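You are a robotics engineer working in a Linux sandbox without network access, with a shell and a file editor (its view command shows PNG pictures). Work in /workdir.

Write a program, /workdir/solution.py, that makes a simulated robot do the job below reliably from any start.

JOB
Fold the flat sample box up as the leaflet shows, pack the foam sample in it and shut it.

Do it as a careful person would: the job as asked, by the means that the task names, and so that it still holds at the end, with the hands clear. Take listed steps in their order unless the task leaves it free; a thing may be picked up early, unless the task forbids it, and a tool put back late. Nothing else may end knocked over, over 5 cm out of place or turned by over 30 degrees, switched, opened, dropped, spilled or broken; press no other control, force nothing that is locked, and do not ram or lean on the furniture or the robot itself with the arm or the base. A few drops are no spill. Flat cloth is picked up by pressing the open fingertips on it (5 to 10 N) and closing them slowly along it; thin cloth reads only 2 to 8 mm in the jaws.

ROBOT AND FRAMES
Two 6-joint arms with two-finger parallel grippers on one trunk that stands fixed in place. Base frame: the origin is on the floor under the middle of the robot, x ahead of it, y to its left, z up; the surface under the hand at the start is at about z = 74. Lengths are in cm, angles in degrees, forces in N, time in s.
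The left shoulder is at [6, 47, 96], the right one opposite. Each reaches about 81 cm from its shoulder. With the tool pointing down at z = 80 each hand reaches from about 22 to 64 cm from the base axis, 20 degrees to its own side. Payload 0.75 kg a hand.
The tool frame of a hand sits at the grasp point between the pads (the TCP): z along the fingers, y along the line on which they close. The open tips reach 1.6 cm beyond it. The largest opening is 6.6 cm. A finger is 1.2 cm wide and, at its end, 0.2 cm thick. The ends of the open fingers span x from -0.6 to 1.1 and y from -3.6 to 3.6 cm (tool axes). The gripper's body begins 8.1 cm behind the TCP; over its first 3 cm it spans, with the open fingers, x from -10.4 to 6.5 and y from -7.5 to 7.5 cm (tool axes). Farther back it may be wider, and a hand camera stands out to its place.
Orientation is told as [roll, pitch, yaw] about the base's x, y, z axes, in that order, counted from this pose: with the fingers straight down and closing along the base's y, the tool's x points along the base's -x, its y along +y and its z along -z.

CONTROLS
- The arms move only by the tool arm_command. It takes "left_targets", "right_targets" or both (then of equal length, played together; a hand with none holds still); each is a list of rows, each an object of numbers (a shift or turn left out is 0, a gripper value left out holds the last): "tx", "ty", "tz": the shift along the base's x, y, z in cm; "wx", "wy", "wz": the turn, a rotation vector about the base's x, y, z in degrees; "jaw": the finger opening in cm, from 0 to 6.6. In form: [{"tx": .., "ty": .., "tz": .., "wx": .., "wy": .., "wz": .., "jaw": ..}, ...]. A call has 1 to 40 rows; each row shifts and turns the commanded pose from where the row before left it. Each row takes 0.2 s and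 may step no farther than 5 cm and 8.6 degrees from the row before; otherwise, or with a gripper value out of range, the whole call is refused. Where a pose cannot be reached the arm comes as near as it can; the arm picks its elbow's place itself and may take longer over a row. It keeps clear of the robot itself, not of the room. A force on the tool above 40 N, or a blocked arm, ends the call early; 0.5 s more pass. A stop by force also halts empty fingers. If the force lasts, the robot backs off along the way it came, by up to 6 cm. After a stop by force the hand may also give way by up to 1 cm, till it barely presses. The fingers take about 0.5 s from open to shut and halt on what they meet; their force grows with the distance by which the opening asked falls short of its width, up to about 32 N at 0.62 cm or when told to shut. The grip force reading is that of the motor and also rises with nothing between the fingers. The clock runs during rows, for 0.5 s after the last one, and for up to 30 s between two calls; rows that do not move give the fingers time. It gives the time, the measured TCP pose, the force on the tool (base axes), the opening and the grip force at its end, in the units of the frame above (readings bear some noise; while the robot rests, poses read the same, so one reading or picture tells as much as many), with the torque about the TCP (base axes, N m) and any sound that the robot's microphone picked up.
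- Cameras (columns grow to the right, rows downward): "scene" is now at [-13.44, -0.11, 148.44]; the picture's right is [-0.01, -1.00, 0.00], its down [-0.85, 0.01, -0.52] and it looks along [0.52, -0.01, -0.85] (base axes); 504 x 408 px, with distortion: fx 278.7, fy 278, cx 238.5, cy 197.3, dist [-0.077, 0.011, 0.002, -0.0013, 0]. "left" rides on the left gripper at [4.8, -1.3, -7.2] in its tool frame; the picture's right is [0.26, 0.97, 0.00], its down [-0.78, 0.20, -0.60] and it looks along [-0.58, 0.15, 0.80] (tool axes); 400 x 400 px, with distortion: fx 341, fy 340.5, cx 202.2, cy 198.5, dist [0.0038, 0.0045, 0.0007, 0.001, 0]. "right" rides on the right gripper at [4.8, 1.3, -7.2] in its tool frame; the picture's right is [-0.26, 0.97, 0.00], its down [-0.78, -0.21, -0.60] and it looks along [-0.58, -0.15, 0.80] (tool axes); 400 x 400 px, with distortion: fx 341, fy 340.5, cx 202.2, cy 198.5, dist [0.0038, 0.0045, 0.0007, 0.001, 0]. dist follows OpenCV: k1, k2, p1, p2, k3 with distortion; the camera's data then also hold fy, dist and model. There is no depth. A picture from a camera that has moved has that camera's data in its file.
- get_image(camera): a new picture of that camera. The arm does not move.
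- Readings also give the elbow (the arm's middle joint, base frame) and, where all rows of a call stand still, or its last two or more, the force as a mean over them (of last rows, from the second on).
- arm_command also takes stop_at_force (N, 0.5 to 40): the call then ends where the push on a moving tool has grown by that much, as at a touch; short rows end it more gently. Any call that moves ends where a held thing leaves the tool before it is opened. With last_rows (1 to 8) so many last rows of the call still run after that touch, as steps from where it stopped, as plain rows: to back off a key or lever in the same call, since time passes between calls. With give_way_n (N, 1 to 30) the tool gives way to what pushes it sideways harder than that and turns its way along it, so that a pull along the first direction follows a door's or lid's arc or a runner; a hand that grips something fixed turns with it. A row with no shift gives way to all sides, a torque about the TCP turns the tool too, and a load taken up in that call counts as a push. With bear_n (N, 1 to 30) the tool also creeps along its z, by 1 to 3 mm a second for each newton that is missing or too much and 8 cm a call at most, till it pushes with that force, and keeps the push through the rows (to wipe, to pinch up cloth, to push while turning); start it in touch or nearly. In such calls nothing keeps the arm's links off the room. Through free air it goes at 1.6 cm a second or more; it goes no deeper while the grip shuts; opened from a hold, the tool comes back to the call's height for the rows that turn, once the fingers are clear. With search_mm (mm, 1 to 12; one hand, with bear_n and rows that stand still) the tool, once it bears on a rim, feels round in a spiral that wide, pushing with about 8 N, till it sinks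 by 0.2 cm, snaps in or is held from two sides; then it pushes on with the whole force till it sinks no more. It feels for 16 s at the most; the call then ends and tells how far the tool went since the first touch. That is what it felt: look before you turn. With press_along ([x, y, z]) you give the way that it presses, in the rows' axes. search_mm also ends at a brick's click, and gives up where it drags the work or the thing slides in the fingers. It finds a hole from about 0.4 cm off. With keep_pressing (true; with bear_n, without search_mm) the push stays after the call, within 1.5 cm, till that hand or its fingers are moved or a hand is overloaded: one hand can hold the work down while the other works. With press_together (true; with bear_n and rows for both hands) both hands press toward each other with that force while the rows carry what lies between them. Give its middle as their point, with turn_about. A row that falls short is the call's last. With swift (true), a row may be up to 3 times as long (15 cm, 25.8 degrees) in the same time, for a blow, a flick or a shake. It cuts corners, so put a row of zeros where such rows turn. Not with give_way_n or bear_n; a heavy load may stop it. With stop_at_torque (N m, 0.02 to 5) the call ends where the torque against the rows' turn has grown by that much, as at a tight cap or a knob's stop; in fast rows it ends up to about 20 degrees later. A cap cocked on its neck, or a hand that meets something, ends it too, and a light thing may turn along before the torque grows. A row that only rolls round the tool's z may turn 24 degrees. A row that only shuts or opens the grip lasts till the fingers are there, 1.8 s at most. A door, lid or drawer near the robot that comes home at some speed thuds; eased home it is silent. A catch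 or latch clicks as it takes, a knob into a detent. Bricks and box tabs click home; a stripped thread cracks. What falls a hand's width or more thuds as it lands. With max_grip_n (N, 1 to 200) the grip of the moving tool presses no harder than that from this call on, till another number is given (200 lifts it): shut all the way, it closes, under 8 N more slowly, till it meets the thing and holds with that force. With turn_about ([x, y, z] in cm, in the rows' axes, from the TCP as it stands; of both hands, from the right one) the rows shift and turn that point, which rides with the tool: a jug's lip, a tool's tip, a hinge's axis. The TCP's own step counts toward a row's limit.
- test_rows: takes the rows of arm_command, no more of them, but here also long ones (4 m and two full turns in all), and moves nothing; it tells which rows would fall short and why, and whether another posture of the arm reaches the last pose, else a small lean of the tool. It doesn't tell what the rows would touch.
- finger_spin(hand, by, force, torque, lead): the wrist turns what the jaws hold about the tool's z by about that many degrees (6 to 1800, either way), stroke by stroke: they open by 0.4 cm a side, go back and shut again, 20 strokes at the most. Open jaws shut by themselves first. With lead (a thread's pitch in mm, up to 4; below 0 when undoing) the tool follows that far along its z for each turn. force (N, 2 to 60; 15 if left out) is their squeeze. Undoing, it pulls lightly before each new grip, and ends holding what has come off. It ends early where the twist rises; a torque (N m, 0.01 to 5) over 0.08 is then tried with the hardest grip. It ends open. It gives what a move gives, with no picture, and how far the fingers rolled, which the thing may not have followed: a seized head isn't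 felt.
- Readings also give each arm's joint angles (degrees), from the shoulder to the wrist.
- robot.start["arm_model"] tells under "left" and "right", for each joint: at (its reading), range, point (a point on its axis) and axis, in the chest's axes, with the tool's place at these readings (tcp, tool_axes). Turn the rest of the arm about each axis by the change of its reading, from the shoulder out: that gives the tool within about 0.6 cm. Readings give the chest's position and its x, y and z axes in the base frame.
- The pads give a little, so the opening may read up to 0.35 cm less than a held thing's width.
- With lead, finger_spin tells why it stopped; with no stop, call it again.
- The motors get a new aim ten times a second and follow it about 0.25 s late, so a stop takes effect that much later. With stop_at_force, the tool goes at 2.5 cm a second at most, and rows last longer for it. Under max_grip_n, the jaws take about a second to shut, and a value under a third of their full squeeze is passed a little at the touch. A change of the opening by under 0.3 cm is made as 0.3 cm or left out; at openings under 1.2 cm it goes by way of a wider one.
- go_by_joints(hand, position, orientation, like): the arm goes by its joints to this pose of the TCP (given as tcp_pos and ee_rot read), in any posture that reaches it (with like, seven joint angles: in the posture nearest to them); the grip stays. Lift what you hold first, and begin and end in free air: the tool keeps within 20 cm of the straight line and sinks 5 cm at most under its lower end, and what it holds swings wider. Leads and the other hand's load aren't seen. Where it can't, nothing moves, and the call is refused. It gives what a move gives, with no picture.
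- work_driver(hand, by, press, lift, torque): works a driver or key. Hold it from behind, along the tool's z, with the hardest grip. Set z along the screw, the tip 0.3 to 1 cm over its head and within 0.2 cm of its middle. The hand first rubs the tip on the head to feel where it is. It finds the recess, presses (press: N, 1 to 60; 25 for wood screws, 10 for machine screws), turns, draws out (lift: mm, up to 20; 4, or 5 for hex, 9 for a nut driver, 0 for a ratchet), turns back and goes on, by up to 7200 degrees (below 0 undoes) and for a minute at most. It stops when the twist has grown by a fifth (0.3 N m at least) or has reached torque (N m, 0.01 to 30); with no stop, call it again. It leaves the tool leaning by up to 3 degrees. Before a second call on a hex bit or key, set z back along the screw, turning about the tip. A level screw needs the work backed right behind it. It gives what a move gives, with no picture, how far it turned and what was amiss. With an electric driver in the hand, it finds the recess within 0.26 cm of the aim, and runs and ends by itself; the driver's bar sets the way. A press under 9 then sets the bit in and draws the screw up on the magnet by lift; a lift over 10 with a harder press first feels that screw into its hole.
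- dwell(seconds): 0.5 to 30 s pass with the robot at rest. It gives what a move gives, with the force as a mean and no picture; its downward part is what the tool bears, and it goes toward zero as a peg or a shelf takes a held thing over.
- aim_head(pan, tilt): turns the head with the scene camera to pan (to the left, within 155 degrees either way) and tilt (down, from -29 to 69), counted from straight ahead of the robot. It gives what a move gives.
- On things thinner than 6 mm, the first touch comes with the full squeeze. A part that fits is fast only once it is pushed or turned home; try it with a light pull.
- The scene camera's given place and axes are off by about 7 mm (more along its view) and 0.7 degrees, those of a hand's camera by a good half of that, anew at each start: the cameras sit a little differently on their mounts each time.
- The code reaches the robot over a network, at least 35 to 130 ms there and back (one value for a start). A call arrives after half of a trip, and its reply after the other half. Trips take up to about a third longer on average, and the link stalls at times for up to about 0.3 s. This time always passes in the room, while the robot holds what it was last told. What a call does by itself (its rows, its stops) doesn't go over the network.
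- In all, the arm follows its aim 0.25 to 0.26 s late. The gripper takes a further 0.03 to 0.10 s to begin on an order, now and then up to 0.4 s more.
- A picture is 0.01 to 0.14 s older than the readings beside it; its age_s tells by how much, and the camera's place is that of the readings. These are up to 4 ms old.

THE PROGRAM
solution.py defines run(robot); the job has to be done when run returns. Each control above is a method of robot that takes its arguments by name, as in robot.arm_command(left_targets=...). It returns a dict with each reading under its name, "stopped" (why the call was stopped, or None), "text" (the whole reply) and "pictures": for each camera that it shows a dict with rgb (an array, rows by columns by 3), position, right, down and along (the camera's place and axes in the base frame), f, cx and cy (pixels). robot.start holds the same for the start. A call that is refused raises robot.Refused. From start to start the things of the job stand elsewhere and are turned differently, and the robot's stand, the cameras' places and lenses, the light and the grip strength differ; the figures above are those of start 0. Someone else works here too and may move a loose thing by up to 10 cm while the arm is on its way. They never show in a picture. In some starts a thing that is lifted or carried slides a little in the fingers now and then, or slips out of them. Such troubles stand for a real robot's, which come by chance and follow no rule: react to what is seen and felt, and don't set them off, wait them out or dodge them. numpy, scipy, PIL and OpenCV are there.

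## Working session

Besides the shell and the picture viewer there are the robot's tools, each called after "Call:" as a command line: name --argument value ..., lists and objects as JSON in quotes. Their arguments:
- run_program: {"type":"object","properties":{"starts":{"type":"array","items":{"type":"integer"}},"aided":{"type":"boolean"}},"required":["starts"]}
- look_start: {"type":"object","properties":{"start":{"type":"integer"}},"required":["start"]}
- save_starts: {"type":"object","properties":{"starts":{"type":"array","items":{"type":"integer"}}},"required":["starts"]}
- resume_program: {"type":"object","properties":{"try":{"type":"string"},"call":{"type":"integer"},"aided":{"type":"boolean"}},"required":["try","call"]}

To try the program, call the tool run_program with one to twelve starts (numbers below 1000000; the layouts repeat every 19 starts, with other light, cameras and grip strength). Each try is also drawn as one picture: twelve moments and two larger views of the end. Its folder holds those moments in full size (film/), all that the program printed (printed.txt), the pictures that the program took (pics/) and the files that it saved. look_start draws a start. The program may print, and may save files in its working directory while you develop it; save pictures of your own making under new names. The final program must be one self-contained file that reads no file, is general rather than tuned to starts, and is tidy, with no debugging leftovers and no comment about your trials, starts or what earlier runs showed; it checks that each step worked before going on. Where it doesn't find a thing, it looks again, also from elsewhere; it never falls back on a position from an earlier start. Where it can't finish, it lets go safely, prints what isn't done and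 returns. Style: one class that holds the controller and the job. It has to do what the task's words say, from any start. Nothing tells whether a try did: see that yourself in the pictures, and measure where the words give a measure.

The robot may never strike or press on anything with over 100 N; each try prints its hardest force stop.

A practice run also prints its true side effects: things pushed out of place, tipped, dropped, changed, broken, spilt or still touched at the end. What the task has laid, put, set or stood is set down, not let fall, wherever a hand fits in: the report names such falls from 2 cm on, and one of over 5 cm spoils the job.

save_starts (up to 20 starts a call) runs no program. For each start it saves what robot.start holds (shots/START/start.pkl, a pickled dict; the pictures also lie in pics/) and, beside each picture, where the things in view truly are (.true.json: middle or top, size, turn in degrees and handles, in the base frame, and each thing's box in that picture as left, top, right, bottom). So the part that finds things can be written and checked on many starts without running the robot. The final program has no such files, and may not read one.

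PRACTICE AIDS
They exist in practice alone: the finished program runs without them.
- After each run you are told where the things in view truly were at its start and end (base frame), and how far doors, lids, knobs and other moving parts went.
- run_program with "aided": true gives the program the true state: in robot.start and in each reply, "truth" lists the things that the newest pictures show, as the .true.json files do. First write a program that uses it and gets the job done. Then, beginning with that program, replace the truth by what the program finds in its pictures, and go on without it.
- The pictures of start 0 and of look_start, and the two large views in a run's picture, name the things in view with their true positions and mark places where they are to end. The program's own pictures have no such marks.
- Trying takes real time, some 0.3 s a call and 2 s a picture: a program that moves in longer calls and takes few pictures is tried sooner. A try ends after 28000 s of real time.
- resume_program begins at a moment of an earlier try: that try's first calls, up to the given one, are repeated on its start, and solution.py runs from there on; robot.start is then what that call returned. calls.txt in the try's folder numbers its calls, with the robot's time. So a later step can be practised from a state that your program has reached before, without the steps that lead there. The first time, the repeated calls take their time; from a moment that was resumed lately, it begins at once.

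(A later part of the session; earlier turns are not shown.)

```bash
cd /workdir && ls && wc -l src/*.py dev/*.py && cat src/a_head.py src/b_arm.py
```

```text
__pycache__
dev
mk.sh
o.sh
pics
runs
shots
solution.py
src
start0
t.sh
v.sh
   192 src/a_head.py
   253 src/b_arm.py
   458 src/c_eye.py
   476 src/d_hand.py
   406 src/e_job.py
     4 src/z_run.py
    12 dev/an.py
    71 dev/ba.py
    64 dev/base.py
    33 dev/cal.py
     8 dev/ed.py
    32 dev/fing.py
    53 dev/flat.py
    98 dev/harness.py
    26 dev/kin.py
    15 dev/lay.py
    12 dev/mont.py
    23 dev/off.py
    51 dev/pics.py
    51 dev/plan.py
    23 dev/track.py
    24 dev/util.py
    15 dev/vw.py
    44 dev/y1.py
    37 dev/y2.py
    17 dev/y3.py
    17 dev/y4.py
     6 dev/y5.py
  2521 total
"""Folds the flat sample box as its leaflet shows, packs the foam sample in it and shuts it.

Lengths are in cm and angles in degrees. Poses are 4 x 4 matrices. The box's frame lies on the
table under the middle of its floor, with y toward the lid and x toward the far side wall.
"""
import itertools
import re

import cv2
import numpy as np
from scipy.ndimage import distance_transform_edt, map_coordinates
from scipy.optimize import least_squares
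from scipy.spatial.transform import Rotation

HANDS = ('left', 'right')
SIGN = {'left': 1, 'right': -1}
OTHER = {'left': 'right', 'right': 'left'}
TABLE = 74.0
OPEN = 6.6
CARD = 0.16

# The arms: play in each joint, and sag for each cm by which the hand's weight levers on it.
PLAY = np.array([0.16, 1.2, 0.4, 0.22, 0.22, 0.19])
SAG = np.array([0.0, 0.028, 0.013, 0.06, 0.017, 0.0])
# The middle of a fingertip's edge, and balls (x, y, z, radius) round the gripper's body, in tool axes.
TIP = np.array([0.3, 0.0, 1.6])
BODY = np.array([(0, -5.2, -9.6, 2.7), (0, -1.8, -9.6, 2.7), (0, 1.8, -9.6, 2.7), (0, 5.2, -9.6, 2.7),
                 (5.2, 0, -7.8, 2.2), (-7.8, 0, -11.5, 3.0), (-4, 0, -12.5, 2.5),
                 (0, 0, -13.5, 3.5), (0, 0, -17, 3.5), (0, 0, -20, 3.6)])
# The front edge and the top of the robot's own platform, and how far the robot keeps its arms from itself.
PLATFORM, GUARD = (17.0, 83.5), 1.0
# The table's depth and width, the leaflet's width and height, and the foam's length, width and
# height with the height of its base and the width of its ridge.
TABLE_TOP = (61, 122)
LEAFLET = (42, 27)
FOAM = (11.0, 5.6, 3.4, 2.0, 1.8)
# The colours of the card, the table and all grey things under white light.
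COLOURS = np.array([(1.14, 1, 0.755), (0.77, 1, 0.81), (1, 1, 1)])
# The points of a plan view of the table.
PLAN = np.dstack(np.meshgrid(np.arange(0, 100, 0.5), np.arange(-70, 85, 0.5), [TABLE], indexing='ij'))

# The cut of the card. For each panel: its parent, a point on its crease, the direction in which
# it leads away from that crease, and its outline, all as the card lies flat.
PANELS = {
    'floor': (None, (0, 0), (0, 1), [(-9.62, -9.05), (9.62, -9.05), (9.62, 8.85), (-9.62, 8.85)]),
    'front': ('floor', (0, -9.05), (0, -1), [(-9.65, -14.3), (9.65, -14.3), (9.65, -9.05), (-9.65, -9.05)]),
    'top': ('front', (0, -14.3), (0, -1), [(-9.38, -14.8), (9.38, -14.8), (9.38, -14.3), (-9.38, -14.3)]),
    'inner': ('top', (0, -14.8), (0, -1), [(-9.07, -19.85), (9.07, -19.85), (9.38, -14.8), (-9.38, -14.8)]),
    'back': ('floor', (0, 8.85), (0, 1), [(-9.6, 8.85), (9.6, 8.85), (9.6, 14.0), (-9.6, 14.0)]),
    'lid': ('back', (0, 14.0), (0, 1), [(-9.25, 14.0), (9.25, 14.0), (9.25, 31.15), (-9.25, 31.15)]),
    'flap': ('lid', (0, 31.15), (0, 1), [(-8.85, 31.15), (8.85, 31.15), (7.65, 35.58), (-7.65, 35.58)]),
}
for _end, _s in (('far', 1), ('near', -1)):
    for _name, _parent, _at, _way, _outline in (
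            ('side', 'floor', (9.62, 0), (1, 0), [(9.62, -8.85), (14.78, -8.85), (14.78, 8.62), (9.62, 8.62)]),
            ('front ear', f'{_end} side', (12, -8.85), (0, -1),
             [(9.81, -14.9), (13.62, -14.9), (14.64, -12.88), (14.64, -8.85), (9.81, -8.85)]),
            ('back ear', f'{_end} side', (12, 8.62), (0, 1),
             [(9.81, 8.62), (14.64, 8.62), (14.64, 12.2), (13.64, 14.23), (9.81, 14.23)]),
            ('wing', 'lid', (9.25, 22), (1, 0), [(9.25, 14.42), (9.9, 14.5), (10.81, 14.95), (12.17, 16.41),
                                                 (13.74, 19.27), (13.74, 28.88), (9.25, 30.65)])):
        PANELS[f'{_end} {_name}'] = (_parent, (_s * _at[0], _at[1]), (_s * _way[0], _way[1]),
                                     [(_s * x, y) for x, y in _outline[::_s]])
NAMES = list(PANELS)
SIDES, WINGS = ('far side', 'near side'), ('far wing', 'near wing')
EARS = ('near back ear', 'far back ear', 'near front ear', 'far front ear')
# The width of a side, and the angle from which a finger can sweep it up.
SIDE, AJAR = 5.16, 8
# Where along the front wall the right hand lifts it and where it tucks the inner wall in, and how low it grips it then.
LIFT, PINCH, GRIP = -3.0, 4.5, 1.4
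# How the back wall and the lid stand, once bent, while the wings are rolled in.
AIRY = {'back': 36, 'lid': 33}
# The place (x, y, yaw) at which both arms reach the box best, and how far apart two places count.
BENCH, YARDSTICK = np.array([36.0, 2.0, 3.0]), (1, 1, 0.4)
# Room (cm, or thirds of a joint's degrees) with which the box is left where it is, and beyond which more is no better.
ENOUGH, AMPLE = 2.0, 3.5


def unit(v):
    v = np.asarray(v, float)
    return v / np.linalg.norm(v, axis=-1, keepdims=True)


def pose(at=(0, 0, 0), turn=(0, 0, 0)):
    """The pose with this place and this rotation vector."""
    T = np.eye(4)
    T[:3, :3] = cv2.Rodrigues(np.radians(np.asarray(turn, float)))[0]
    T[:3, 3] = at
    return T


def level(place):
    """The pose on the table at (x, y, yaw)."""
    return pose((*place[:2], TABLE), (0, 0, place[2]))


def place_of(T):
    return np.r_[T[:2, 3], np.degrees(np.arctan2(T[1, 0], T[0, 0]))]


def inverse(T):
    return np.linalg.inv(T)


def carry(T, points):
    return np.asarray(points, float) @ T[:3, :3].T + T[:3, 3]


def turn_of(R):
    return Rotation.from_matrix(R[..., :3, :3]).as_rotvec(degrees=True)


def spin(axis, angles):
    """Rotation matrices about the y (1) or z (2) axis."""
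    c, s = np.cos(np.radians(angles)), np.sin(np.radians(angles))
    i, j = (axis + 1) % 3, (axis + 2) % 3
    R = np.zeros(np.shape(angles) + (3, 3))
    R[..., axis, axis] = 1
    R[..., i, i], R[..., j, j], R[..., i, j], R[..., j, i] = c, c, -s, s
    return R


def sin(a):
    return np.sin(np.radians(a))


def cos(a):
    return np.cos(np.radians(a))


def heading(a):
    """The direction at this angle in a crease's frame."""
    return np.array([cos(a), 0, sin(a)])


def within(frame, way):
    return [(frame @ T, jaw) for T, jaw in way]


def rectangle(length, width):
    return np.array([(-1, -1), (1, -1), (1, 1), (-1, 1)]) * (length, width) / 2


def climb(score, x, steps, levels):
    """The best score near x and where it is, found along each axis in turn with ever shorter steps."""
    x = np.array(x, float)
    best = score(x)
    for moves in np.diag(steps) / 2.0 ** np.arange(levels)[:, None, None]:
        for _ in range(4):
            before = best
            for move in moves:
                for step in (move, -move):
                    start = best
                    while (value := score(x + step)) > best:
                        best, x = value, x + step
                    if best > start:
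                        break
            if best == before:
                break
    return best, x


class Stuck(Exception):
    """A step could not be carried out."""


class BoxPacker:
    """The controller of the two arms, their eyes and the job."""

    def __init__(self, robot):
        self.robot = robot
        self.links, self.limits = {}, {}
        self.q, self.aim, self.slack, self.bias, self.goal = {}, {}, {}, {}, {}
        self.jaw = dict.fromkeys(HANDS, OPEN)
        # For the hands that bear on something: by how many degrees the shoulder is aimed too low.
        self.pressing = {}
        self.carrying = set()
        self.flip = dict.fromkeys(HANDS, 0)
        # Corrections: for each camera its turn and shift on its mount, for each arm its joints' offsets.
        self.mount = {name: np.zeros(6) for name in HANDS + ('scene',)}
        self.offset = {h: np.zeros(6) for h in HANDS}
        self.sightings, self.backdrop, self.hues = [], {}, {}
        self.box = None
        self.fold = dict.fromkeys(NAMES, 0.0)
        self.table = self.leaflet = self.foam = None
        self.head, self.clicks, self.packed = None, 0, False
        self.reading = robot.start
        for h in HANDS:
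            self.measure_arm(h, robot.start)
            self.restart_arm(h)
        self.cut_edges()

    # ------------------------------------------------------------------ kinematics

    def measure_arm(self, h, start):
        model, joints = start['arm_model'][h], [0, 1, 3, 4, 5, 6]
        points = np.array(model['point'])[joints]
        upper, fore, hand = np.diff([points[1], points[2], points[4], model['tcp']], axis=0)
        lean = np.degrees(np.arccos(unit(upper)[2])) - model['at'][1]
        self.links[h] = (points[1] + start['chest position'], *np.linalg.norm([upper, fore, hand], axis=1), lean)
        self.limits[h] = np.array(model['range'])[joints].T

    def chain(self, h, q):
        """The tool's poses, and the places of shoulder, elbow and wrist, at these joint angles."""
        shoulder, upper, fore, hand, lean = self.links[h]
        q, s = np.asarray(q, float), -SIGN[h]
        pan = spin(2, s * q[..., 0])
        elbow = shoulder + upper * (pan @ spin(1, q[..., 1] + lean))[..., 2]
        forearm = pan @ spin(1, q[..., 1] + q[..., 2])
        wrist = elbow + fore * forearm[..., 2]
        T = np.zeros(q.shape[:-1] + (4, 4))
        T[..., :3, :3] = forearm @ spin(2, s * q[..., 3]) @ spin(1, q[..., 4]) @ spin(2, s * q[..., 5])
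        T[..., :3, 3] = wrist + hand * T[..., :3, 2]
        T[..., 3, 3] = 1
        return T, shoulder, elbow, wrist

    def fk(self, h, q):
        return self.chain(h, q)[0]

    def ik(self, h, T):
        """Joint angles for these poses, elbow up and wrist bent down; an arm too short is stretched."""
        shoulder, upper, fore, hand, lean = self.links[h]
        T, s = np.asarray(T), -SIGN[h]
        w = T[..., :3, 3] - hand * T[..., :3, 2] - shoulder
        pan = np.degrees(np.arctan2(w[..., 1], w[..., 0]))
        bend = np.degrees(np.arccos(np.clip(((w * w).sum(-1) - upper ** 2 - fore ** 2) / (2 * upper * fore), -1, 1)))
        lift = np.degrees(np.arctan2(np.hypot(w[..., 0], w[..., 1]), w[..., 2])
                          - np.arctan2(fore * sin(bend), upper + fore * cos(bend)))
        W = np.swapaxes(spin(2, pan) @ spin(1, lift + bend), -1, -2) @ T[..., :3, :3]
        wrist = np.degrees([s * np.arctan2(W[..., 1, 2], W[..., 0, 2]), np.arccos(np.clip(W[..., 2, 2], -1, 1)),
                            s * np.arctan2(W[..., 2, 1], -W[..., 2, 0])])
        return np.stack([s * pan, lift - lean, bend + lean, *wrist], -1)

    def leeway(self, h, q):
        """How many degrees a run of joint angles keeps from the limits, a stretched arm and a straight wrist."""
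        q = np.atleast_2d(q)
        low, high = self.limits[h] + self.offset[h]
        room = min((q - low).min(), (high - q).min(), q[:, 2].min() - 28, q[:, 4].min() - 12)
        return -90 if len(q) > 1 and np.abs(np.diff(q, axis=0)).max() > 120 else room

    def tool(self, h):
        """Where the tool truly is."""
        return self.fk(h, self.q[h] + self.offset[h])

    def sag(self, h, q):
        T, shoulder, elbow, wrist = self.chain(h, q)
        across = spin(2, -SIGN[h] * q[0])[:, 1]
        forearm = unit(wrist - elbow)
        axes = [across, across, across, -SIGN[h] * forearm, unit(np.cross(forearm, T[:3, 2])), across]
        weight = carry(T, (0, 0, -11))
        levers = np.cross(axes, weight - np.array([shoulder, shoulder, elbow, wrist, wrist, wrist]))
        return -SAG * levers[:, 2]

    # ------------------------------------------------------------------ motion

    def read_joints(self, h):
        r = self.reading
        T = pose(r[f'{h}_tcp_pos'])
        T[:3, :3] = Rotation.from_euler('xyz', r[f'{h}_ee_rot'], degrees=True).as_matrix() * [-1, 1, -1]
        T[:3, :3] = np.array(r['chest axes']) @ T[:3, :3]
        T[:3, 3] = np.array(r['chest axes']) @ T[:3, 3]
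        coarse = np.array(r[f'{h}_joint angles'])[[0, 1, 3, 4, 5, 6]]
        return coarse + np.clip(self.ik(h, T) - coarse, -0.05, 0.05)

    def restart_arm(self, h):
        """Takes up an arm's state from its readings alone."""
        self.q[h] = self.read_joints(h)
        self.aim[h] = self.q[h] - self.sag(h, self.q[h])
        self.slack[h], self.bias[h] = np.zeros(6), np.zeros(6)
        self.goal[h] = self.q[h] + self.offset[h]

    def rows_for(self, h, steps):
        """For each step the rows that bring the joints there in spite of their play and sag, and how far they go."""
        rows, at, went = [], self.q[h].copy(), np.zeros(6)
        for goal, jaw in steps:
            change = goal - self.offset[h] - at
            moves = np.abs(change) > 0.06
            went = np.where(moves, np.where(went * change > 0, went, 0) + change, went)
            at = np.where(moves, at + change, at)
            self.slack[h] = np.where(moves, PLAY * np.sign(change), self.slack[h])
            if self.pressing.get(h):
                self.slack[h][1] = PLAY[1]
            aim = at + self.slack[h] - self.sag(h, at) - self.bias[h]
            aim[1] += self.pressing.get(h, 0)
            old, new = self.fk(h, [self.aim[h], aim])
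            step = np.r_[new[:3, 3] - old[:3, 3], turn_of(new[:3, :3] @ old[:3, :3].T)]
            parts = int(max(np.linalg.norm(step[:3]) / 4.95, np.linalg.norm(step[3:]) / 8.5)) + 1
            row = dict(zip(('tx', 'ty', 'tz', 'wx', 'wy', 'wz'), map(float, step / parts)))
            if jaw != self.jaw[h]:
                row['jaw'] = float(jaw)
            rows.append([row] * parts)
            self.aim[h], self.goal[h], self.jaw[h] = aim, goal, jaw
        return rows, went

    def play(self, h, steps, **options):
        """Plays a list of (joint angles, jaw), and learns from where the joints end."""
        done = 0
        while done < len(steps):
            groups, went = self.rows_for(h, steps[done:done + 32])
            rows, owners = sum(groups, []), np.repeat(done + np.arange(len(groups)), [len(g) for g in groups])
            done += len(groups)
            for i in range(0, len(rows), 40):
                try:
                    reply = self.robot.arm_command(**{f'{h}_targets': rows[i:i + 40]}, **options)
                except self.robot.Refused as refusal:
                    self.restart_arm(h)
                    raise Stuck(f'a move was refused: {refusal}') from None
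                self.note(reply, h if i + 40 >= len(rows) else None, went)
                trouble = reply['stopped'] or ('short by' in reply['text'] and 'out of reach')
                if not trouble:
                    continue
                self.restart_arm(h)
                if 'force' in trouble:
                    self.restart_arm(OTHER[h])
                if 'left the tool' not in trouble or h in self.carrying:
                    raise Stuck(f'a move ended early: {trouble}')
                # Jaws that only brushed or squashed something: the move goes on.
                done = owners[i + int(re.search(r'stopped in row (\d+)', reply['text'])[1]) - 1]
                self.jaw[h] = None
                break

    def note(self, reading, moved=None, went=0):
        self.reading = reading
        self.clicks += ' '.join(re.findall('heard: (.*)', reading['text'])).count('click')
        for h in HANDS:
            self.q[h] = self.read_joints(h)
            if h == moved or h not in self.pressing:
                behind = self.aim[h] + self.sag(h, self.q[h]) + self.bias[h] - self.q[h]
                sliding = (np.abs(went) > 0.4) & (h == moved)
                self.slack[h] = np.where(sliding, self.slack[h], np.clip(behind, -PLAY, PLAY))
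                if h == moved and h not in self.pressing:
                    self.bias[h] = np.clip(self.bias[h] + self.slack[h] - behind, -1.2, 1.2)

    def dwell(self, seconds):
        self.note(self.robot.dwell(seconds=seconds))

    def line(self, h, way, step, start=None):
        """The steps along straight lines through the (pose, jaw) of this way."""
        T, jaw = start or (self.fk(h, self.goal[h]), self.jaw[h])
        poses, jaws = [], []
        for U, opening in way:
            shift, turn = U[:3, 3] - T[:3, 3], turn_of(U[:3, :3] @ T[:3, :3].T)
            count = int(max(np.linalg.norm(shift) / step, np.linalg.norm(turn) / 6)) + 1
            for f in np.arange(1, count + 1) / count:
                poses.append(pose(T[:3, 3] + f * shift, f * turn) @ pose(turn=turn_of(T)))
                jaws.append(opening if f == 1 else jaw + f * (opening - jaw))
            T, jaw = U, opening
        return list(zip(self.ik(h, poses), jaws))

    def move(self, h, way, step=1.5, **options):
        """Moves a hand along a way: a list of (pose, jaw)."""
        self.play(h, self.line(h, way, step), **options)

    def miss(self, h):
        """By how much the fingertips fall short of where they were sent."""
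        return carry(self.fk(h, self.goal[h]), TIP) - carry(self.tool(h), TIP)

    def settle(self, h, within=0.13):
        for _ in range(3):
            if np.linalg.norm(self.miss(h)) > within:
                self.play(h, [(self.goal[h], self.jaw[h])])

    # ------------------------------------------------------------------ keeping clear

    def balls(self, h, q, jaw):
        """Centres and radii of balls that cover the fingers (the first eight), the gripper and the arm."""
        T, shoulder, elbow, wrist = self.chain(h, np.atleast_2d(q))
        fingers = [(TIP[0], s * (jaw / 2 + 0.1 + 0.17 * d), TIP[2] - d, 0.4 + 0.26 * d)
                   for d in (0.5, 2, 4, 6.5) for s in (1, -1)]
        local = np.r_[fingers, BODY]
        hand = local[:, :3] @ np.swapaxes(T[:, :3, :3], 1, 2) + T[:, None, :3, 3]
        arm = [wrist + f * (elbow - wrist) for f in (0.17, 0.35, 0.55, 0.78, 1)] + [(elbow + shoulder) / 2]
        return np.concatenate([hand, np.stack(arm, 1)], 1), np.r_[local[:, 3], [3.8] * len(arm)]

    def room(self, h, q, jaw=OPEN, other=None, transit=False):
        """The least gap to the furniture and the robot itself; in transit also to the box and the foam."""
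        centres, radii = self.balls(h, q, jaw)
        gaps = [(centres[..., 2] - TABLE - radii)[:, 0 if transit else 8:], self.leaflet_gap(centres) - radii]
        if not transit:
            gaps.append(self.on_table(centres[:, :2][centres[:, :2, 2] < TABLE + 0.8]) + 1)
        elif self.box is not None:
            gaps.append(np.linalg.norm(centres[:, :18, None] - self.standing_points(), axis=-1) - radii[:18, None])
        # The robot guards itself by its uncorrected readings, and with a margin.
        centres, radii = self.balls(h, q - self.offset[h], jaw)[0], radii + GUARD
        gaps.append(np.hypot(np.maximum(centres[..., 0] - PLATFORM[0], 0), np.maximum(centres[..., 2] - PLATFORM[1], 0)) - radii)
        if other is not False:
            theirs, sizes = self.balls(OTHER[h], (self.goal[OTHER[h]] if other is None else other) - self.offset[OTHER[h]], OPEN)
            gaps.append(np.linalg.norm(centres[:, :, None] - theirs[:, None], axis=-1) - radii[:, None] - sizes)
        return min(g.min(initial=99) for g in gaps)

    def leaflet_gap(self, points):
        """How far these points are from the leaflet, which leans back on its stand."""
        if self.leaflet is None:
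            return np.full(np.shape(points)[:-1], 99.0)
        u, v, w = np.moveaxis(carry(inverse(self.leaflet), points), -1, 0)
        beyond = np.array([w * sin(15) - u * cos(15), np.abs(v) - LEAFLET[0] / 2, w - LEAFLET[1]])
        return np.linalg.norm(np.maximum(beyond, 0), axis=0) + np.minimum(beyond.max(0), 0)

    def standing_points(self):
        points = self.edge_points(self.box, self.fold)[0][::2]
        points = points[points[:, 2] > TABLE + 1]
        if self.foam is not None:
            top = list(itertools.product(np.linspace(-5.5, 5.5, 6), (-2.8, 0, 2.8), [3.4]))
            points = np.r_[points, carry(self.foam, top)]
        return points

    def sweep(self, points):
        """Joint angles along straight lines in joint space, in steps that fit a row."""
        steps = []
            count = int(np.linalg.norm((b - a) * [2.2, 2.2, 1.5, 1, 1.1, 1]) / 7) + 1
            steps += list(a + (b - a) * (np.arange(1, count + 1) / count)[:, None])
        return np.array(steps)

    def home(self, h):
        """Joint angles with the hand drawn back to its own side, out of the scene camera's view of the box."""
        return self.ik(h, pose((31, SIGN[h] * 40, 104), (0, 180, 0)))

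    def route(self, h, q):
        """A way through free air to these joint angles, over the top or by way of home if need be."""
        def raised(p, by):
            T = self.fk(h, p)
            T[:3, 3] += by * unit([0, 0, 1] - T[:3, 2])
            return self.ik(h, T)

        start = self.goal[h]
        need = min(2.0, self.room(h, start, self.jaw[h], transit=True), self.room(h, q, self.jaw[h], transit=True))
        vias = [[]] + [[raised(start, by), raised(q, by)] for by in (4, 9, 16)]
        vias += [[raised(start, by), self.home(h), raised(q, by)] for by in (5, 12)]
        best = None
        for via in vias:
            steps = self.sweep([start, *via, q])
            gap = min(self.room(h, steps, self.jaw[h], transit=True),
                      self.leeway(h, via) + 8 if via else 99)
            if gap > need - 0.3:
                return steps
            if best is None or gap > best[0]:
                best = gap, steps
        if best[0] < min(0, need - 1):
            raise Stuck(f'the {h} hand finds no free way')
        return best[1]

    def travel(self, h, q, jaw=None):
        self.play(h, [(p, self.jaw[h] if jaw is None else jaw) for p in self.route(h, q)])
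```

```bash
cd /workdir && cat src/d_hand.py
```

```text
    # ------------------------------------------------------------------ ways: lists of (pose, jaw) in the box's frame

    def crease(self, name, along, folds=None):
        """A frame on this panel's crease: x leads on from its parent, z is the way it folds."""
        parent, at, way, _ = PANELS[name]
        at = (at[0], along) if way[0] else (along, at[1])
        T = pose((*at, CARD / 2), (0, 0, np.degrees(np.arctan2(way[1], way[0]))))
        return self.panel_poses(np.eye(4), {**self.fold, **(folds or {})})[parent] @ T

    @staticmethod
    def stance(at, point, across, jaw=OPEN, finger=0):
        """(pose, jaw) with the tool pointing this way and its jaws closing along across.

        With finger 0 the spot midway between the fingertips is at the given place; with 1 or -1
        the inner edge of the fingertip on that side of across.
        """
        y = unit(across)
        z = unit(point - y * (y @ point))
        T = np.eye(4)
        T[:3, :3] = np.transpose([np.cross(y, z), y, z])
        T[:3, 3] = np.asarray(at, float) - T[:3, :3] @ (TIP + [0, finger * jaw / 2, 0])
        return T, jaw

    def chisel(self, u, z, tilt=5, lean=0, jaw=OPEN):
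        """In a crease's frame: the outer finger's tip at (u, z), its face sloping outward by tilt."""
        point = (-sin(tilt) * cos(lean), -sin(lean), -cos(tilt) * cos(lean))
        return self.stance((u, 0, z + 0.48 * abs(sin(lean))), point, (cos(tilt), 0, -sin(tilt)), jaw, 1)

    def holding_way(self, h, at, height=CARD, lean=32, yaw=0, jaw=OPEN):
        """Both fingertips come down on this spot, with the tool leaning to its own side."""
        point, turn = (0, -SIGN[h] * sin(lean), -cos(lean)), spin(2, yaw)
        jaw = 0.5 if height == CARD and len(self.standing_walls()) > 1 else jaw
        return [self.stance((*at, height + 0.48 * sin(lean) + z), turn @ point, turn[:, 0], jaw)
                for z in (max(8 - height, 4), 1, 0)]

    def pinching_way(self, wall, along, heights=(8, 2.3), jaw=4, lean=0):
        """The jaws come down astride a standing wall."""
        if wall == 'front':
            return [self.stance((along, -8.8, z), (sin(lean), 0, -cos(lean)), (0, -1, 0), jaw) for z in heights]
        x = PANELS[wall][1][0] * (1 + 0.24 * cos(self.fold[wall]))
        return [self.stance((x, along, z), (0, sin(lean), -cos(lean)), (1, 0, 0), jaw) for z in heights]

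    def tipping_way(self, wall, along, lean, angles):
        """The jaws take a side wall and tip the floor up by it, about the crease across from it."""
        way, x = self.pinching_way(wall, along, lean=lean), PANELS[wall][1][0]
        return way + [(pose((-x, 0, 0), (0, -np.sign(x) * a, 0)) @ pose((x, 0, 0)) @ way[-1][0], 0) for a in angles]

    def prying_way(self, name, along, bite=1.5, tilt=6, yaw=0):
        """A fingertip comes down beside a flat side's edge, bears on it, takes it up in an arc and leaves it."""
        table = -CARD / 2
        spots = [(SIDE + 0.8, z) for z in (7, 0.6, table)]
        spots += [((SIDE - bite) * cos(a), table + SIDE * sin(a)) for a in (0, 10, 20, 30, 40)]
        spots.append((SIDE + 0.8, spots[-1][1]))
        T, jaw = self.chisel(0, 0, tilt)
        return within(self.crease(name, along), [(pose((u, 0, z), (0, 0, yaw)) @ T, jaw) for u, z in spots])

    def sweeping_way(self, h, name, along, angles):
        """The outer finger's face takes a side by its edge through these angles, then its tip pushes it over."""
        lean, way = 20 * SIGN[h] * PANELS[name][2][0], []
        for a in angles:
            if a <= 90:
                u, z = SIDE * cos(a) - sin(5) - 0.3 * cos(a), max(SIDE * sin(a) - 1.1, 0.1)
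            else:
                u, z = (SIDE - 1.1) * cos(a) + CARD / 2, (SIDE - 1.1) * sin(a) - cos(a) * CARD / 2
            way.append(self.chisel(u, z, 5 * np.clip((130 - a) / 40, 0, 1), lean * np.clip((a - 30) / 60, 0, 1)))
        return within(self.crease(name, along), way)

    def rolling_way(self, name, angles, jaw=0, depth=1.5, folds=None):
        """The jaws straddle the end of an ear or a wing and go round its crease with it.

        On a wing they slant away from the crease, to keep the inner finger off the lid.
        """
        parent, at, way, outline = PANELS[name]
        along, slant = (29.3, 20) if name in WINGS else (np.sign(at[0]) * 14.44, 0)
        inward = np.mean(outline, 0) - ((at[0], along) if way[0] else (along, at[1]))
        point = np.array([-sin(slant), np.sign(way[0] * inward[1] - way[1] * inward[0]) * cos(slant), 0])
        frame = self.crease(name, along, folds if name in WINGS else {parent: 88})
        grip, _ = self.stance((3.5 + slant / 40, 0, 0) + depth * point, point, (0, 0, 1))
        return [(frame @ pose(turn=(0, -a, 0)) @ grip, jaw) for a in angles]

    @staticmethod
    def inner_spot(front, inner, reach):
        """In the front crease's frame: a spot on the outer face of the inner wall, folded so far from the front wall."""
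        return (5.25 * heading(front) + 0.5 * heading(front + min(0.8 * inner, 95)) + reach * heading(front + inner)
                + CARD / 2 * heading(front + inner - 90))[::2]

    def lifting_way(self):
        """A finger slips under the inner wall of the tipped box, lifts the front wall by it and draws back."""
        spots = [(12, 5), (11.8, 0.65), (9.6, 0.65)]
        spots += [self.inner_spot(front, 8, 3.6) for front in (10, 25, 40, 55, 70, 88, 65, 40, 22)]
        return within(self.crease('front', LIFT), [self.chisel(*p, 50) for p in spots + [(17, 4)]])

    def tucking_way(self):
        """One finger backs the front wall while the other takes the inner wall over its top and down inside."""
        way = []
        for front, inner in ((26, 0), (48, 0), (70, 0), (88, 5), (90, 25), (90, 45), (88, 62), (85, 76), (83, 90),
                             (84, 105), (85, 120), (86, 135), (87, 150)):
            spot = self.inner_spot(front, max(inner, min(self.fold['inner'], 105)), 4.2)
            u, z = spot - 3.5 * heading(front)[::2] - (CARD / 2, 0)
            tilt = np.clip(np.degrees(np.arctan2(z, -u)) if z > 0 else 0, 0, 55)
            jaw = min(np.hypot(u, max(z, 0)) + 0.3, 6.4, (spot[1] - 1) / max(sin(tilt), 0.01))
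            way.append(self.chisel(*(spot + jaw * heading(-tilt)[::2]), tilt, 0, jaw))
        way.insert(0, (pose((4, 0, 0)) @ way[0][0], way[0][1]))
        return within(self.crease('front', PINCH), way) + self.pinching_way('front', PINCH, [1.1], 0)

    def latching_way(self, y=-8.5):
        """One fingertip of the left hand comes down on the top of the doubled wall, near its end."""
        point, across = np.array([sin(4), -sin(24), -cos(24)]), (cos(4), 0, sin(4))
        return [self.stance((-7.5, y, z), point, across, 3.5, 1) for z in (9, 6.6, 5.5)]

    def flap_way(self, states, jaw=0, reach=1.5):
        """The jaws on the lid's flap, for each of these folds of (back wall, lid, flap)."""
        return within(self.crease('back', 0), [
            self.stance(5.15 * heading(back) + 17.15 * heading(back + lid) + reach * heading(back + lid + flap),
                        -heading(back + lid + flap), heading(back + lid + flap - 90), jaw) for back, lid, flap in states])

    def dressing_way(self):
        """The fingertips push each back ear in, lest the back wall jam on one that stands out."""
        spots = [(6, 12.5, 9), (6, 12, 3), (6, 7.8, 3), (6, 12, 3), (-6, 12, 3), (-6, 7.8, 3), (-6, 12, 3), (-6, 12.5, 9)]
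        return [self.stance(at, (0, -sin(10), -cos(10)), (0, 1, 0), 0) for at in spots]

    def slipping_way(self):
        """A finger waits at the end of the flat lid's flap and goes under it; the jaws grip it."""
        way = within(self.crease('back', 0), [self.chisel(u, z, 50) for u, z in ((28, 5), (28, 0.65), (23.5, 0.65))])
        return way + self.flap_way([(5, 3, 32)], 3) + self.flap_way([(5, 3, 32)])

    def raising_way(self):
        """The jaws on the flap stand the back wall up, then bend the lid."""
        return self.flap_way([(30, 10, 10), (60, 10, 5), (80, 8, 2), (92, 3, 0), (60, 30, 0), (40, 55, 0), (27, 73, -5)])

    def touching(self, spot, slope, gap, side, jaw):
        """In a crease's frame: the fingertips, coming from this side, at this gap from a panel of this slope."""
        gap += CARD / 2 + 0.48 * abs(cos(slope - side))
        return self.stance(spot + gap * heading(slope - 90), -heading(side), (0, 1, 0), jaw)

    def pushing_way(self, states):
        """The left fingertips behind the lid, for each (back wall, lid, reach along the lid or down the wall, gap)."""
        way = []
        for back, lid, reach, gap in states:
            slope, side = back + lid * (reach > 0), np.interp(back + lid, (125, 150), (40, 55))
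            way.append(self.touching(5.15 * heading(back) + reach * heading(slope), slope, gap, side, 3))
        return within(self.crease('back', 0), way)

    def standing_way(self, back, lid):
        """The left hand catches the lid from beneath, lifts it, slides down it and pushes the back wall upright."""
        if back + lid > 75:
            states = [(back, lid, -1.2, 4)]
        else:
            states = [(back, lid, 21, 0), (back, lid, 19.3, 3), (back, lid, 15.8, 1.8)]
            states += [(a / 2 + 2, a / 2 - 2, 15.3, 0) for a in (35, 50, 65, 80) if a > back + lid + 5]
            states += [(44, 36, 8, 0), (46, 34, 1.5, 0)]
        states += [(b, 34, -1.2, 0) for b in (48, 62, 76, 88) if b > back]
        return self.pushing_way(states + [(90, 34, -1.2, -0.6)])

    def tilting_way(self):
        """The left fingertips climb from the back wall onto the lid and tilt it, so that the wings go in."""
        return self.pushing_way([(90, 38, 0.2, -0.2), (90, 42, 1.5, -0.2), (90, 50, 3, -0.2), (90, 56, 5.5, -0.1), (90, 60, 9, 0)])

    def nudging_way(self, states):
        """The right fingertips before the flap, for each (lid, slope of the flap, gap), to steer it in behind the front wall."""
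        return within(self.crease('back', 0), [
            self.touching(5.15 * heading(90) + 17.15 * heading(90 + lid) + 2.8 * heading(slope), slope, gap, 135, OPEN)
            for lid, slope, gap in states])

    def foam_way(self, heights, jaw=OPEN, lean=0):
        """In the foam's frame: the jaws across its width."""
        return [self.stance((0, 0, z + 0.48 * abs(sin(lean))), (sin(lean), 0, -cos(lean)), (0, 1, 0), jaw) for z in heights]

    # ------------------------------------------------------------------ handling

    def placed(self, h, way, frame=None):
        """A way as one in the room, with the hand's fingers swapped if so chosen."""
        swap = pose((2 * TIP[0], 0, 0), (0, 0, 180)) if self.flip[h] else np.eye(4)
        return [((self.box if frame is None else frame) @ T @ swap, jaw) for T, jaw in way]

    def joints(self, h, way, frame=None):
        return self.ik(h, [T for T, _ in self.placed(h, way, frame)])

    def scope(self, h, way, frame=None, other=None):
        """How much room this way leaves to the joints and round the arm."""
        q = self.joints(h, way, frame)
        leeway = self.leeway(h, q) / 3
        return min(leeway, self.room(h, q, max(jaw for _, jaw in way), other)) if leeway > 0 else leeway

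    def merit(self, h, way, frame=None, then=(), other=None):
        """The scope of this way and then of the other hand's ways; this hand's better order of fingers is chosen."""
        merits, kept = [], self.flip[OTHER[h]]
        for self.flip[h] in (0, 1):
            merit = self.scope(h, way, frame, other)
            for theirs in then:
                if merit > max(merits, default=-np.inf):
                    merit = min(merit, self.merit(OTHER[h], theirs, frame, other=self.joints(h, way[-1:], frame)[0]))
            merits.append(merit)
        self.flip.update({h: int(np.argmax(merits)), OTHER[h]: kept})
        return max(merits)

    def approach(self, h, way, frame=None, then=()):
        """Travels to the start of a way."""
        if self.merit(h, way, frame, then) < 0:
            raise Stuck(f'the {h} hand has no room')
        self.travel(h, self.joints(h, way[:1], frame)[0], way[0][1])

    def go(self, h, way, step=1.5, frame=None, **options):
        self.move(h, self.placed(h, way, frame), step, **options)

    def look(self, free=None, hand=None):
        """Looks where the box is and how the free folds (name: range) stand."""
        for _ in range(2):
            views = [self.snap(camera) for camera in ('scene', hand) if camera]
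            good, bad = self.track(views, free or {})
            if good > 60 and bad < 0.35 * good:
                return views[0]
        raise Stuck('the box does not look as it should')

    def check_place(self):
        """Looks again, with a hand about to touch the box, whether it still lies where it did."""
        before = place_of(self.box)
        self.look()
        if np.abs((place_of(self.box) - before) / (2, 2, 6)).max() > 1:
            raise Stuck('the box has moved')

    def hold(self, h, way, then=(), push=1.4):
        """Holds the box down along a holding way."""
        self.approach(h, way, then=then)
        self.check_place()
        self.go(h, way[:2], 2.5)
        self.settle(h)
        self.pressing[h] = 0
        self.go(h, way[2:3], 0.6)
        self.pressing[h] = push
        self.play(h, [(self.goal[h], self.jaw[h])])

    def pinch(self, h, way, then=()):
        """Takes hold of a wall along a pinching way."""
        self.approach(h, way, then=then)
        self.check_place()
        self.go(h, way[:2])
        self.settle(h)
        self.go(h, [(way[1][0], 0)])

    def lift_off(self, h, by=7):
        """Lets go and draws the hand straight up."""
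        self.pressing.pop(h, None)
        T, jaw = self.fk(h, self.goal[h]), self.jaw[h] or 3
        self.move(h, [(T, jaw), (pose((0, 0, by)) @ T, jaw)], 2.5, max_grip_n=200)

    def go_home(self, *hands):
        for h in hands or HANDS:
            if np.abs(self.goal[h] - self.home(h)).max() > 5:
                self.travel(h, self.home(h))

    def pry(self, h, name, along):
        """Lifts a side that lies on the table by pressing a fingertip on its edge, until it stays ajar."""
        start = self.box[:2, 3]
        for bite, tilt, yaw, aside in ((1.5, 6, 22, 0), (1.5, 5, -22, 0.7), (1.7, 8, 22, -0.7), (1.2, 5, -22, 0)) * 2:
            ways = (self.prying_way(name, along + aside, bite, tilt, y) for y in (yaw, -yaw))
            way = next((way for way in ways if self.scope(h, way[1:]) > 1.5), self.prying_way(name, along, bite))
            self.go(h, way[1:2])
            self.settle(h)
            self.pressing[h] = 0.4
            self.go(h, way[2:4], 0.5)
            self.pressing[h] = 0
            way = within(pose((0, 0, -self.miss(h)[2] - 0.15)), way)
            self.go(h, way[3:4])
            del self.pressing[h]
            self.go(h, way[4:-1], 1)
            self.go(h, way[-1:])
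            self.fold[name] = AJAR
            self.look({name: (0, 40)}, h)
            if self.fold[name] >= AJAR:
                return
            if np.linalg.norm(self.box[:2, 3] - start) > 1.5:
                break
        raise Stuck(f'the {name} does not come up')

    def roll(self, h, name, over, seconds):
        """Bends an ear or a wing over so far that it springs back to stand square; a wing with the lid held high."""
        start, away = self.fold[name], -7 if name in WINGS else -3
        way = self.rolling_way(name, np.linspace(start, over, 16), folds=AIRY)
        self.approach(h, self.rolling_way(name, [start], 3.5, away) + way[::3])
        self.go(h, self.rolling_way(name, [start], 3.5))
        self.settle(h)
        self.go(h, self.rolling_way(name, [start]))
        if name in WINGS:
            lifts = [{k: self.fold[k] + f * (AIRY[k] - self.fold[k]) for k in AIRY} for f in (0.3, 0.6)]
            way = [self.rolling_way(name, [start], folds=folds)[0] for folds in lifts] + way
            self.fold.update(AIRY)
        self.go(h, way)
        self.dwell(seconds)
        self.fold[name] = 0.55 * over
        self.go(h, self.rolling_way(name, np.linspace(over, 90, 7)) + self.rolling_way(name, [90], 2.7)
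                + self.rolling_way(name, [90], 2.7, away))

    # ------------------------------------------------------------------ making room

    def shape(self):
        return self.edge_points(np.eye(4), self.fold)[0][::3]

    def rate(self, place, tasks, shape):
        """How much room the box's shape and these tasks (hand, way, the other hand's ways) have at this place."""
        box = level(place)
        points = carry(box, shape)
        raised = points[:, 2] > TABLE + 4
        bearing = rectangle(15, 17) if min(self.fold[name] for name in EARS) > 70 else rectangle(8, 8)
        worst = min(self.leaflet_gap(points).min() + 1, (points[raised, 0] - PLATFORM[0]).min(initial=99) + 1,
                    self.on_table(carry(box, np.c_[bearing, [0] * 4])).min() + 1, AMPLE)
        for h, way, then in tasks:
            worst = min(worst, self.merit(h, way, box, then, other=False))
        return worst

    def best_place(self, tasks, seeds, turning=True):
        """The place near one of these seeds that suits the tasks best, and its rating."""
        here, shape = place_of(self.box), self.shape()
        free = 3 if turning else 2

        def score(x):
            place = np.r_[x, here[free:]]
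            return self.rate(place, tasks, shape) - 0.015 * np.linalg.norm((place - BENCH) * YARDSTICK)

        seed = max((np.array(seed, float)[:free] for seed in seeds), key=score)
        value, x = climb(score, seed, (2.5, 5, 8)[:free], 3)
        return np.r_[x, here[free:]], value

    def arrange(self, options):
        """Brings the box where one of these options (key: tasks) has room, clears the foam away and gives its key."""
        for _ in range(7):
            here, shape = place_of(self.box), self.shape()
            ratings = {key: self.rate(here, tasks, shape) for key, tasks in options.items()}
            key, place = max(ratings, key=ratings.get), here
            if ratings[key] < ENOUGH:
                turning = bool(self.standing_walls())
                seeds = [here, *itertools.product((30, 35, 40), (-2, 8), (0, 15, 35) if turning else here[2:])]
                starts = {k: max((self.rate(seed, tasks, shape), i) for i, seed in enumerate(seeds))
                          for k, tasks in options.items()}
                found = {k: self.best_place(options[k], [seeds[starts[k][1]]], turning)
                         for k in sorted(starts, key=starts.get)[-3:]}
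                best = max(found, key=lambda k: found[k][1])
                if found[best][1] > ratings[key] + 0.4:
                    key, place = best, found[best][0]
            if self.foam_in_way(place, options[key]):
                self.park_foam(np.r_[self.zone(place, options[key]), self.later_zone()])
            elif place is not here:
                self.drag(place)
            elif ratings[key] > 0.3:
                return key
            else:
                break
        raise Stuck('there is no room to work')

    def standing_walls(self):
        return [wall for wall in ('far side', 'near side', 'front') if self.fold[wall] > 72]

    def drag(self, place):
        """Slides the box to or toward this place: by a wall that stands or, without turning it, by pressing on it."""
        here, back = place_of(self.box), inverse(self.box)
        grips = [(h, self.pinching_way(wall, along, lean=lean), True)
                 for h, wall, along, lean in itertools.product(HANDS, self.standing_walls(), (0, 5, -5), (0, 20, -20))]
        grips += [(h, self.holding_way(h, (0, y * SIGN[h]), CARD, lean, yaw), False)
                  for h, y, lean, yaw in itertools.product(HANDS, (0, 4), (30, 12), (0, -35, 35))]
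        choices = []
        for slide, turn in ((1, 1), (0.6, 1), (0.3, 1), (0, 1), (0.6, 0.6), (0.3, 0.3), (1, 0), (0.6, 0), (0.3, 0)):
            step = (place - here) * (slide, slide, turn)
            gain = 1 - np.linalg.norm(here + step - place) / np.linalg.norm(here - place)
            stations = [back @ level(here + f * step) for f in (0.25, 0.5, 0.75, 1)]
            room = min(self.rate(here + f * step, [], self.shape()) + 1 for f in (0.5, 1))
            for h, way, pinched in grips:
                if gain > 0.02 and pinched == (turn > 0) and gain + 2.2 > max(choices, default=[0])[0]:
                    way = way + [(B @ way[-1][0], 0 if pinched else way[-1][1]) for B in stations] + within(stations[-1], way[:1])
                    choices.append((min(self.merit(h, way), room, 2.2) + gain, -len(choices), h, way, pinched, stations[-1]))
        if not choices:
            raise Stuck('the box cannot be moved')
        _, _, h, way, pinched, shift = max(choices)
        (self.pinch if pinched else self.hold)(h, way)
        self.go(h, way[-5:-1], 1)
        self.move(h, [(pose(self.miss(h) * (1, 1, 0)) @ self.fk(h, self.goal[h]), self.jaw[h])])
        self.box = self.box @ shift
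        self.lift_off(h)
        self.go_home()
        self.take_stock()

    def zone(self, place, tasks):
        """Discs (x, y, radius) that the box sweeps on its way to this place and the hands in these tasks."""
        here, shape = place_of(self.box), self.shape()
        discs = [np.c_[carry(level(here + f * (place - here)), shape)[:, :2], np.zeros(len(shape))]
                 for f in np.linspace(0, 1, 7)]
        for h, way, then in tasks:
            for hand, each in [(h, way)] + [(OTHER[h], theirs) for theirs in then]:
                self.merit(hand, each, level(place), other=False)
                centres, radii = self.balls(hand, self.joints(hand, each, level(place)), OPEN)
                radii = np.broadcast_to(radii, centres.shape[:2])
                low = centres[..., 2] - radii < TABLE + FOAM[2] + 1
                discs.append(np.c_[centres[low][:, :2], radii[low]])
        return np.concatenate(discs)

    @staticmethod
    def foam_gap(foam, discs):
        local = (discs[:, :2] - foam[:2, 3]) @ foam[:2, :2]
        return (np.linalg.norm(np.maximum(np.abs(local) - np.divide(FOAM[:2], 2), 0), axis=1) - discs[:, 2]).min()

    def foam_in_way(self, place, tasks):
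        return self.foam is not None and not self.packed and self.foam_gap(self.foam, self.zone(place, tasks)) < 1

    def later_zone(self):
        """The zone that the front wall will take up where it is best folded."""
        tasks = self.front_tasks()
        return self.zone(self.best_place(tasks, [BENCH, BENCH + (3, 0, 15)])[0], tasks)

    def park_foam(self, zone):
        """Sets the foam down, within easy reach if it can, where it is out of this zone."""
        corners, spots = np.c_[rectangle(FOAM[0], FOAM[1] + 3), [0] * 4], []
        for place in itertools.product(range(26, 66, 3), range(-50, 20, 3), range(0, 360, 45)):
            foam = level(place)
            room = min(self.on_table(carry(foam, corners)).min() + 2, self.leaflet_gap(carry(foam, corners)).min())
            if room > 2:
                spots.append((min(room, self.foam_gap(foam, zone), 7) - 0.02 * np.linalg.norm(foam[:3] - self.foam[:3]), place))
        targets = [level(place) for room, place in sorted(spots, reverse=True) if room > 0.5]
        handy = (T for T in targets if self.merit('right', self.foam_way((8, 0.6)), T) > 3)
        self.carry_foam(itertools.chain(handy, targets), 0, (0, 20, -20, 35, -35))

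    def carry_foam(self, targets, floor, leans=(0,)):
        """Picks the foam up and sets it down, at this height, at the first of these poses that a hand can reach."""
        grips = [(h, lean) for lean in leans for h in HANDS[::-1] if self.merit(h, self.foam_way((8, 0.6), lean=lean), self.foam) > 2]
        for target, (h, lean) in ((target, grip) for target in targets for grip in grips):
            down = self.foam_way((8, 0.6), lean=lean)
            if self.merit(h, down + within(inverse(self.foam) @ target, down), self.foam) > 2:
                break
        else:
            raise Stuck('no hand can carry the foam')

        def reach(frame, height, jaw, step=1.5, **options):
            self.go(h, self.foam_way([height], jaw, lean), step, frame, **options)

        self.travel(h, self.joints(h, down[:1], self.foam)[0], OPEN)
        seen = self.fit_foam(self.snap(h), self.foam) if self.foam_stayed() else None
        if seen is None:
            raise Stuck('the foam is not where it was')
        self.foam = start = seen @ pose(turn=(0, 0, 180 * ((inverse(self.foam) @ seen)[0, 0] < 0)))
        reach(start, 4.2, OPEN)
        self.settle(h)
        reach(start, 0.6, OPEN, 1)
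        reach(start, 0.6, 0, max_grip_n=4)
        self.dwell(2.5)
        if self.reading[f'{h}_opening'] < 2.5:
            raise Stuck('the jaws missed the foam')
        self.foam = None
        self.carrying.add(h)
        height = 0.6 + self.clearance(start, target)
        reach(start, height, 0)
        if self.reading[f'{h}_opening'] < 2.5:
            raise Stuck('the foam has slipped from the jaws')
        change = self.joints(h, down[1:], target)[0] - self.goal[h]
        turn = SIGN[h] * (change[5] - change[0])
        turn += (place_of(inverse(start) @ target)[2] - turn + 180) % 360 - 180
        self.go(h, [step for f in np.linspace(0, 1, 7) for step in within(
            level(place_of(start) + f * np.r_[(target - start)[:2, 3], turn]), self.foam_way([height], 0, lean))], 2.5, np.eye(4))
        reach(target, 0.6 + floor, 0)
        self.settle(h)
        self.carrying.clear()
        reach(target, 0.6 + floor, OPEN, max_grip_n=200)
        reach(target, 9, OPEN)
        self.foam = target
        self.go_home()
        self.take_stock()

    def clearance(self, start, target):
        """How high the foam has to be lifted to pass over the box between these poses."""
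        points = self.edge_points(self.box, self.fold)[0]
        path = np.linspace(start[:2, 3], target[:2, 3], 20)
        near = np.linalg.norm(points[:, None, :2] - path, axis=-1).min(1) < 8
        return points[near, 2].max(initial=TABLE) - TABLE + 1.5

    def foam_stayed(self):
        """Looks whether the foam is still there; a hand that hides it leaves the answer to its own camera."""
        seen = self.find_foam(self.snap('scene'))
        return seen is None or np.linalg.norm((seen - self.foam)[:3, 3]) < 2
```

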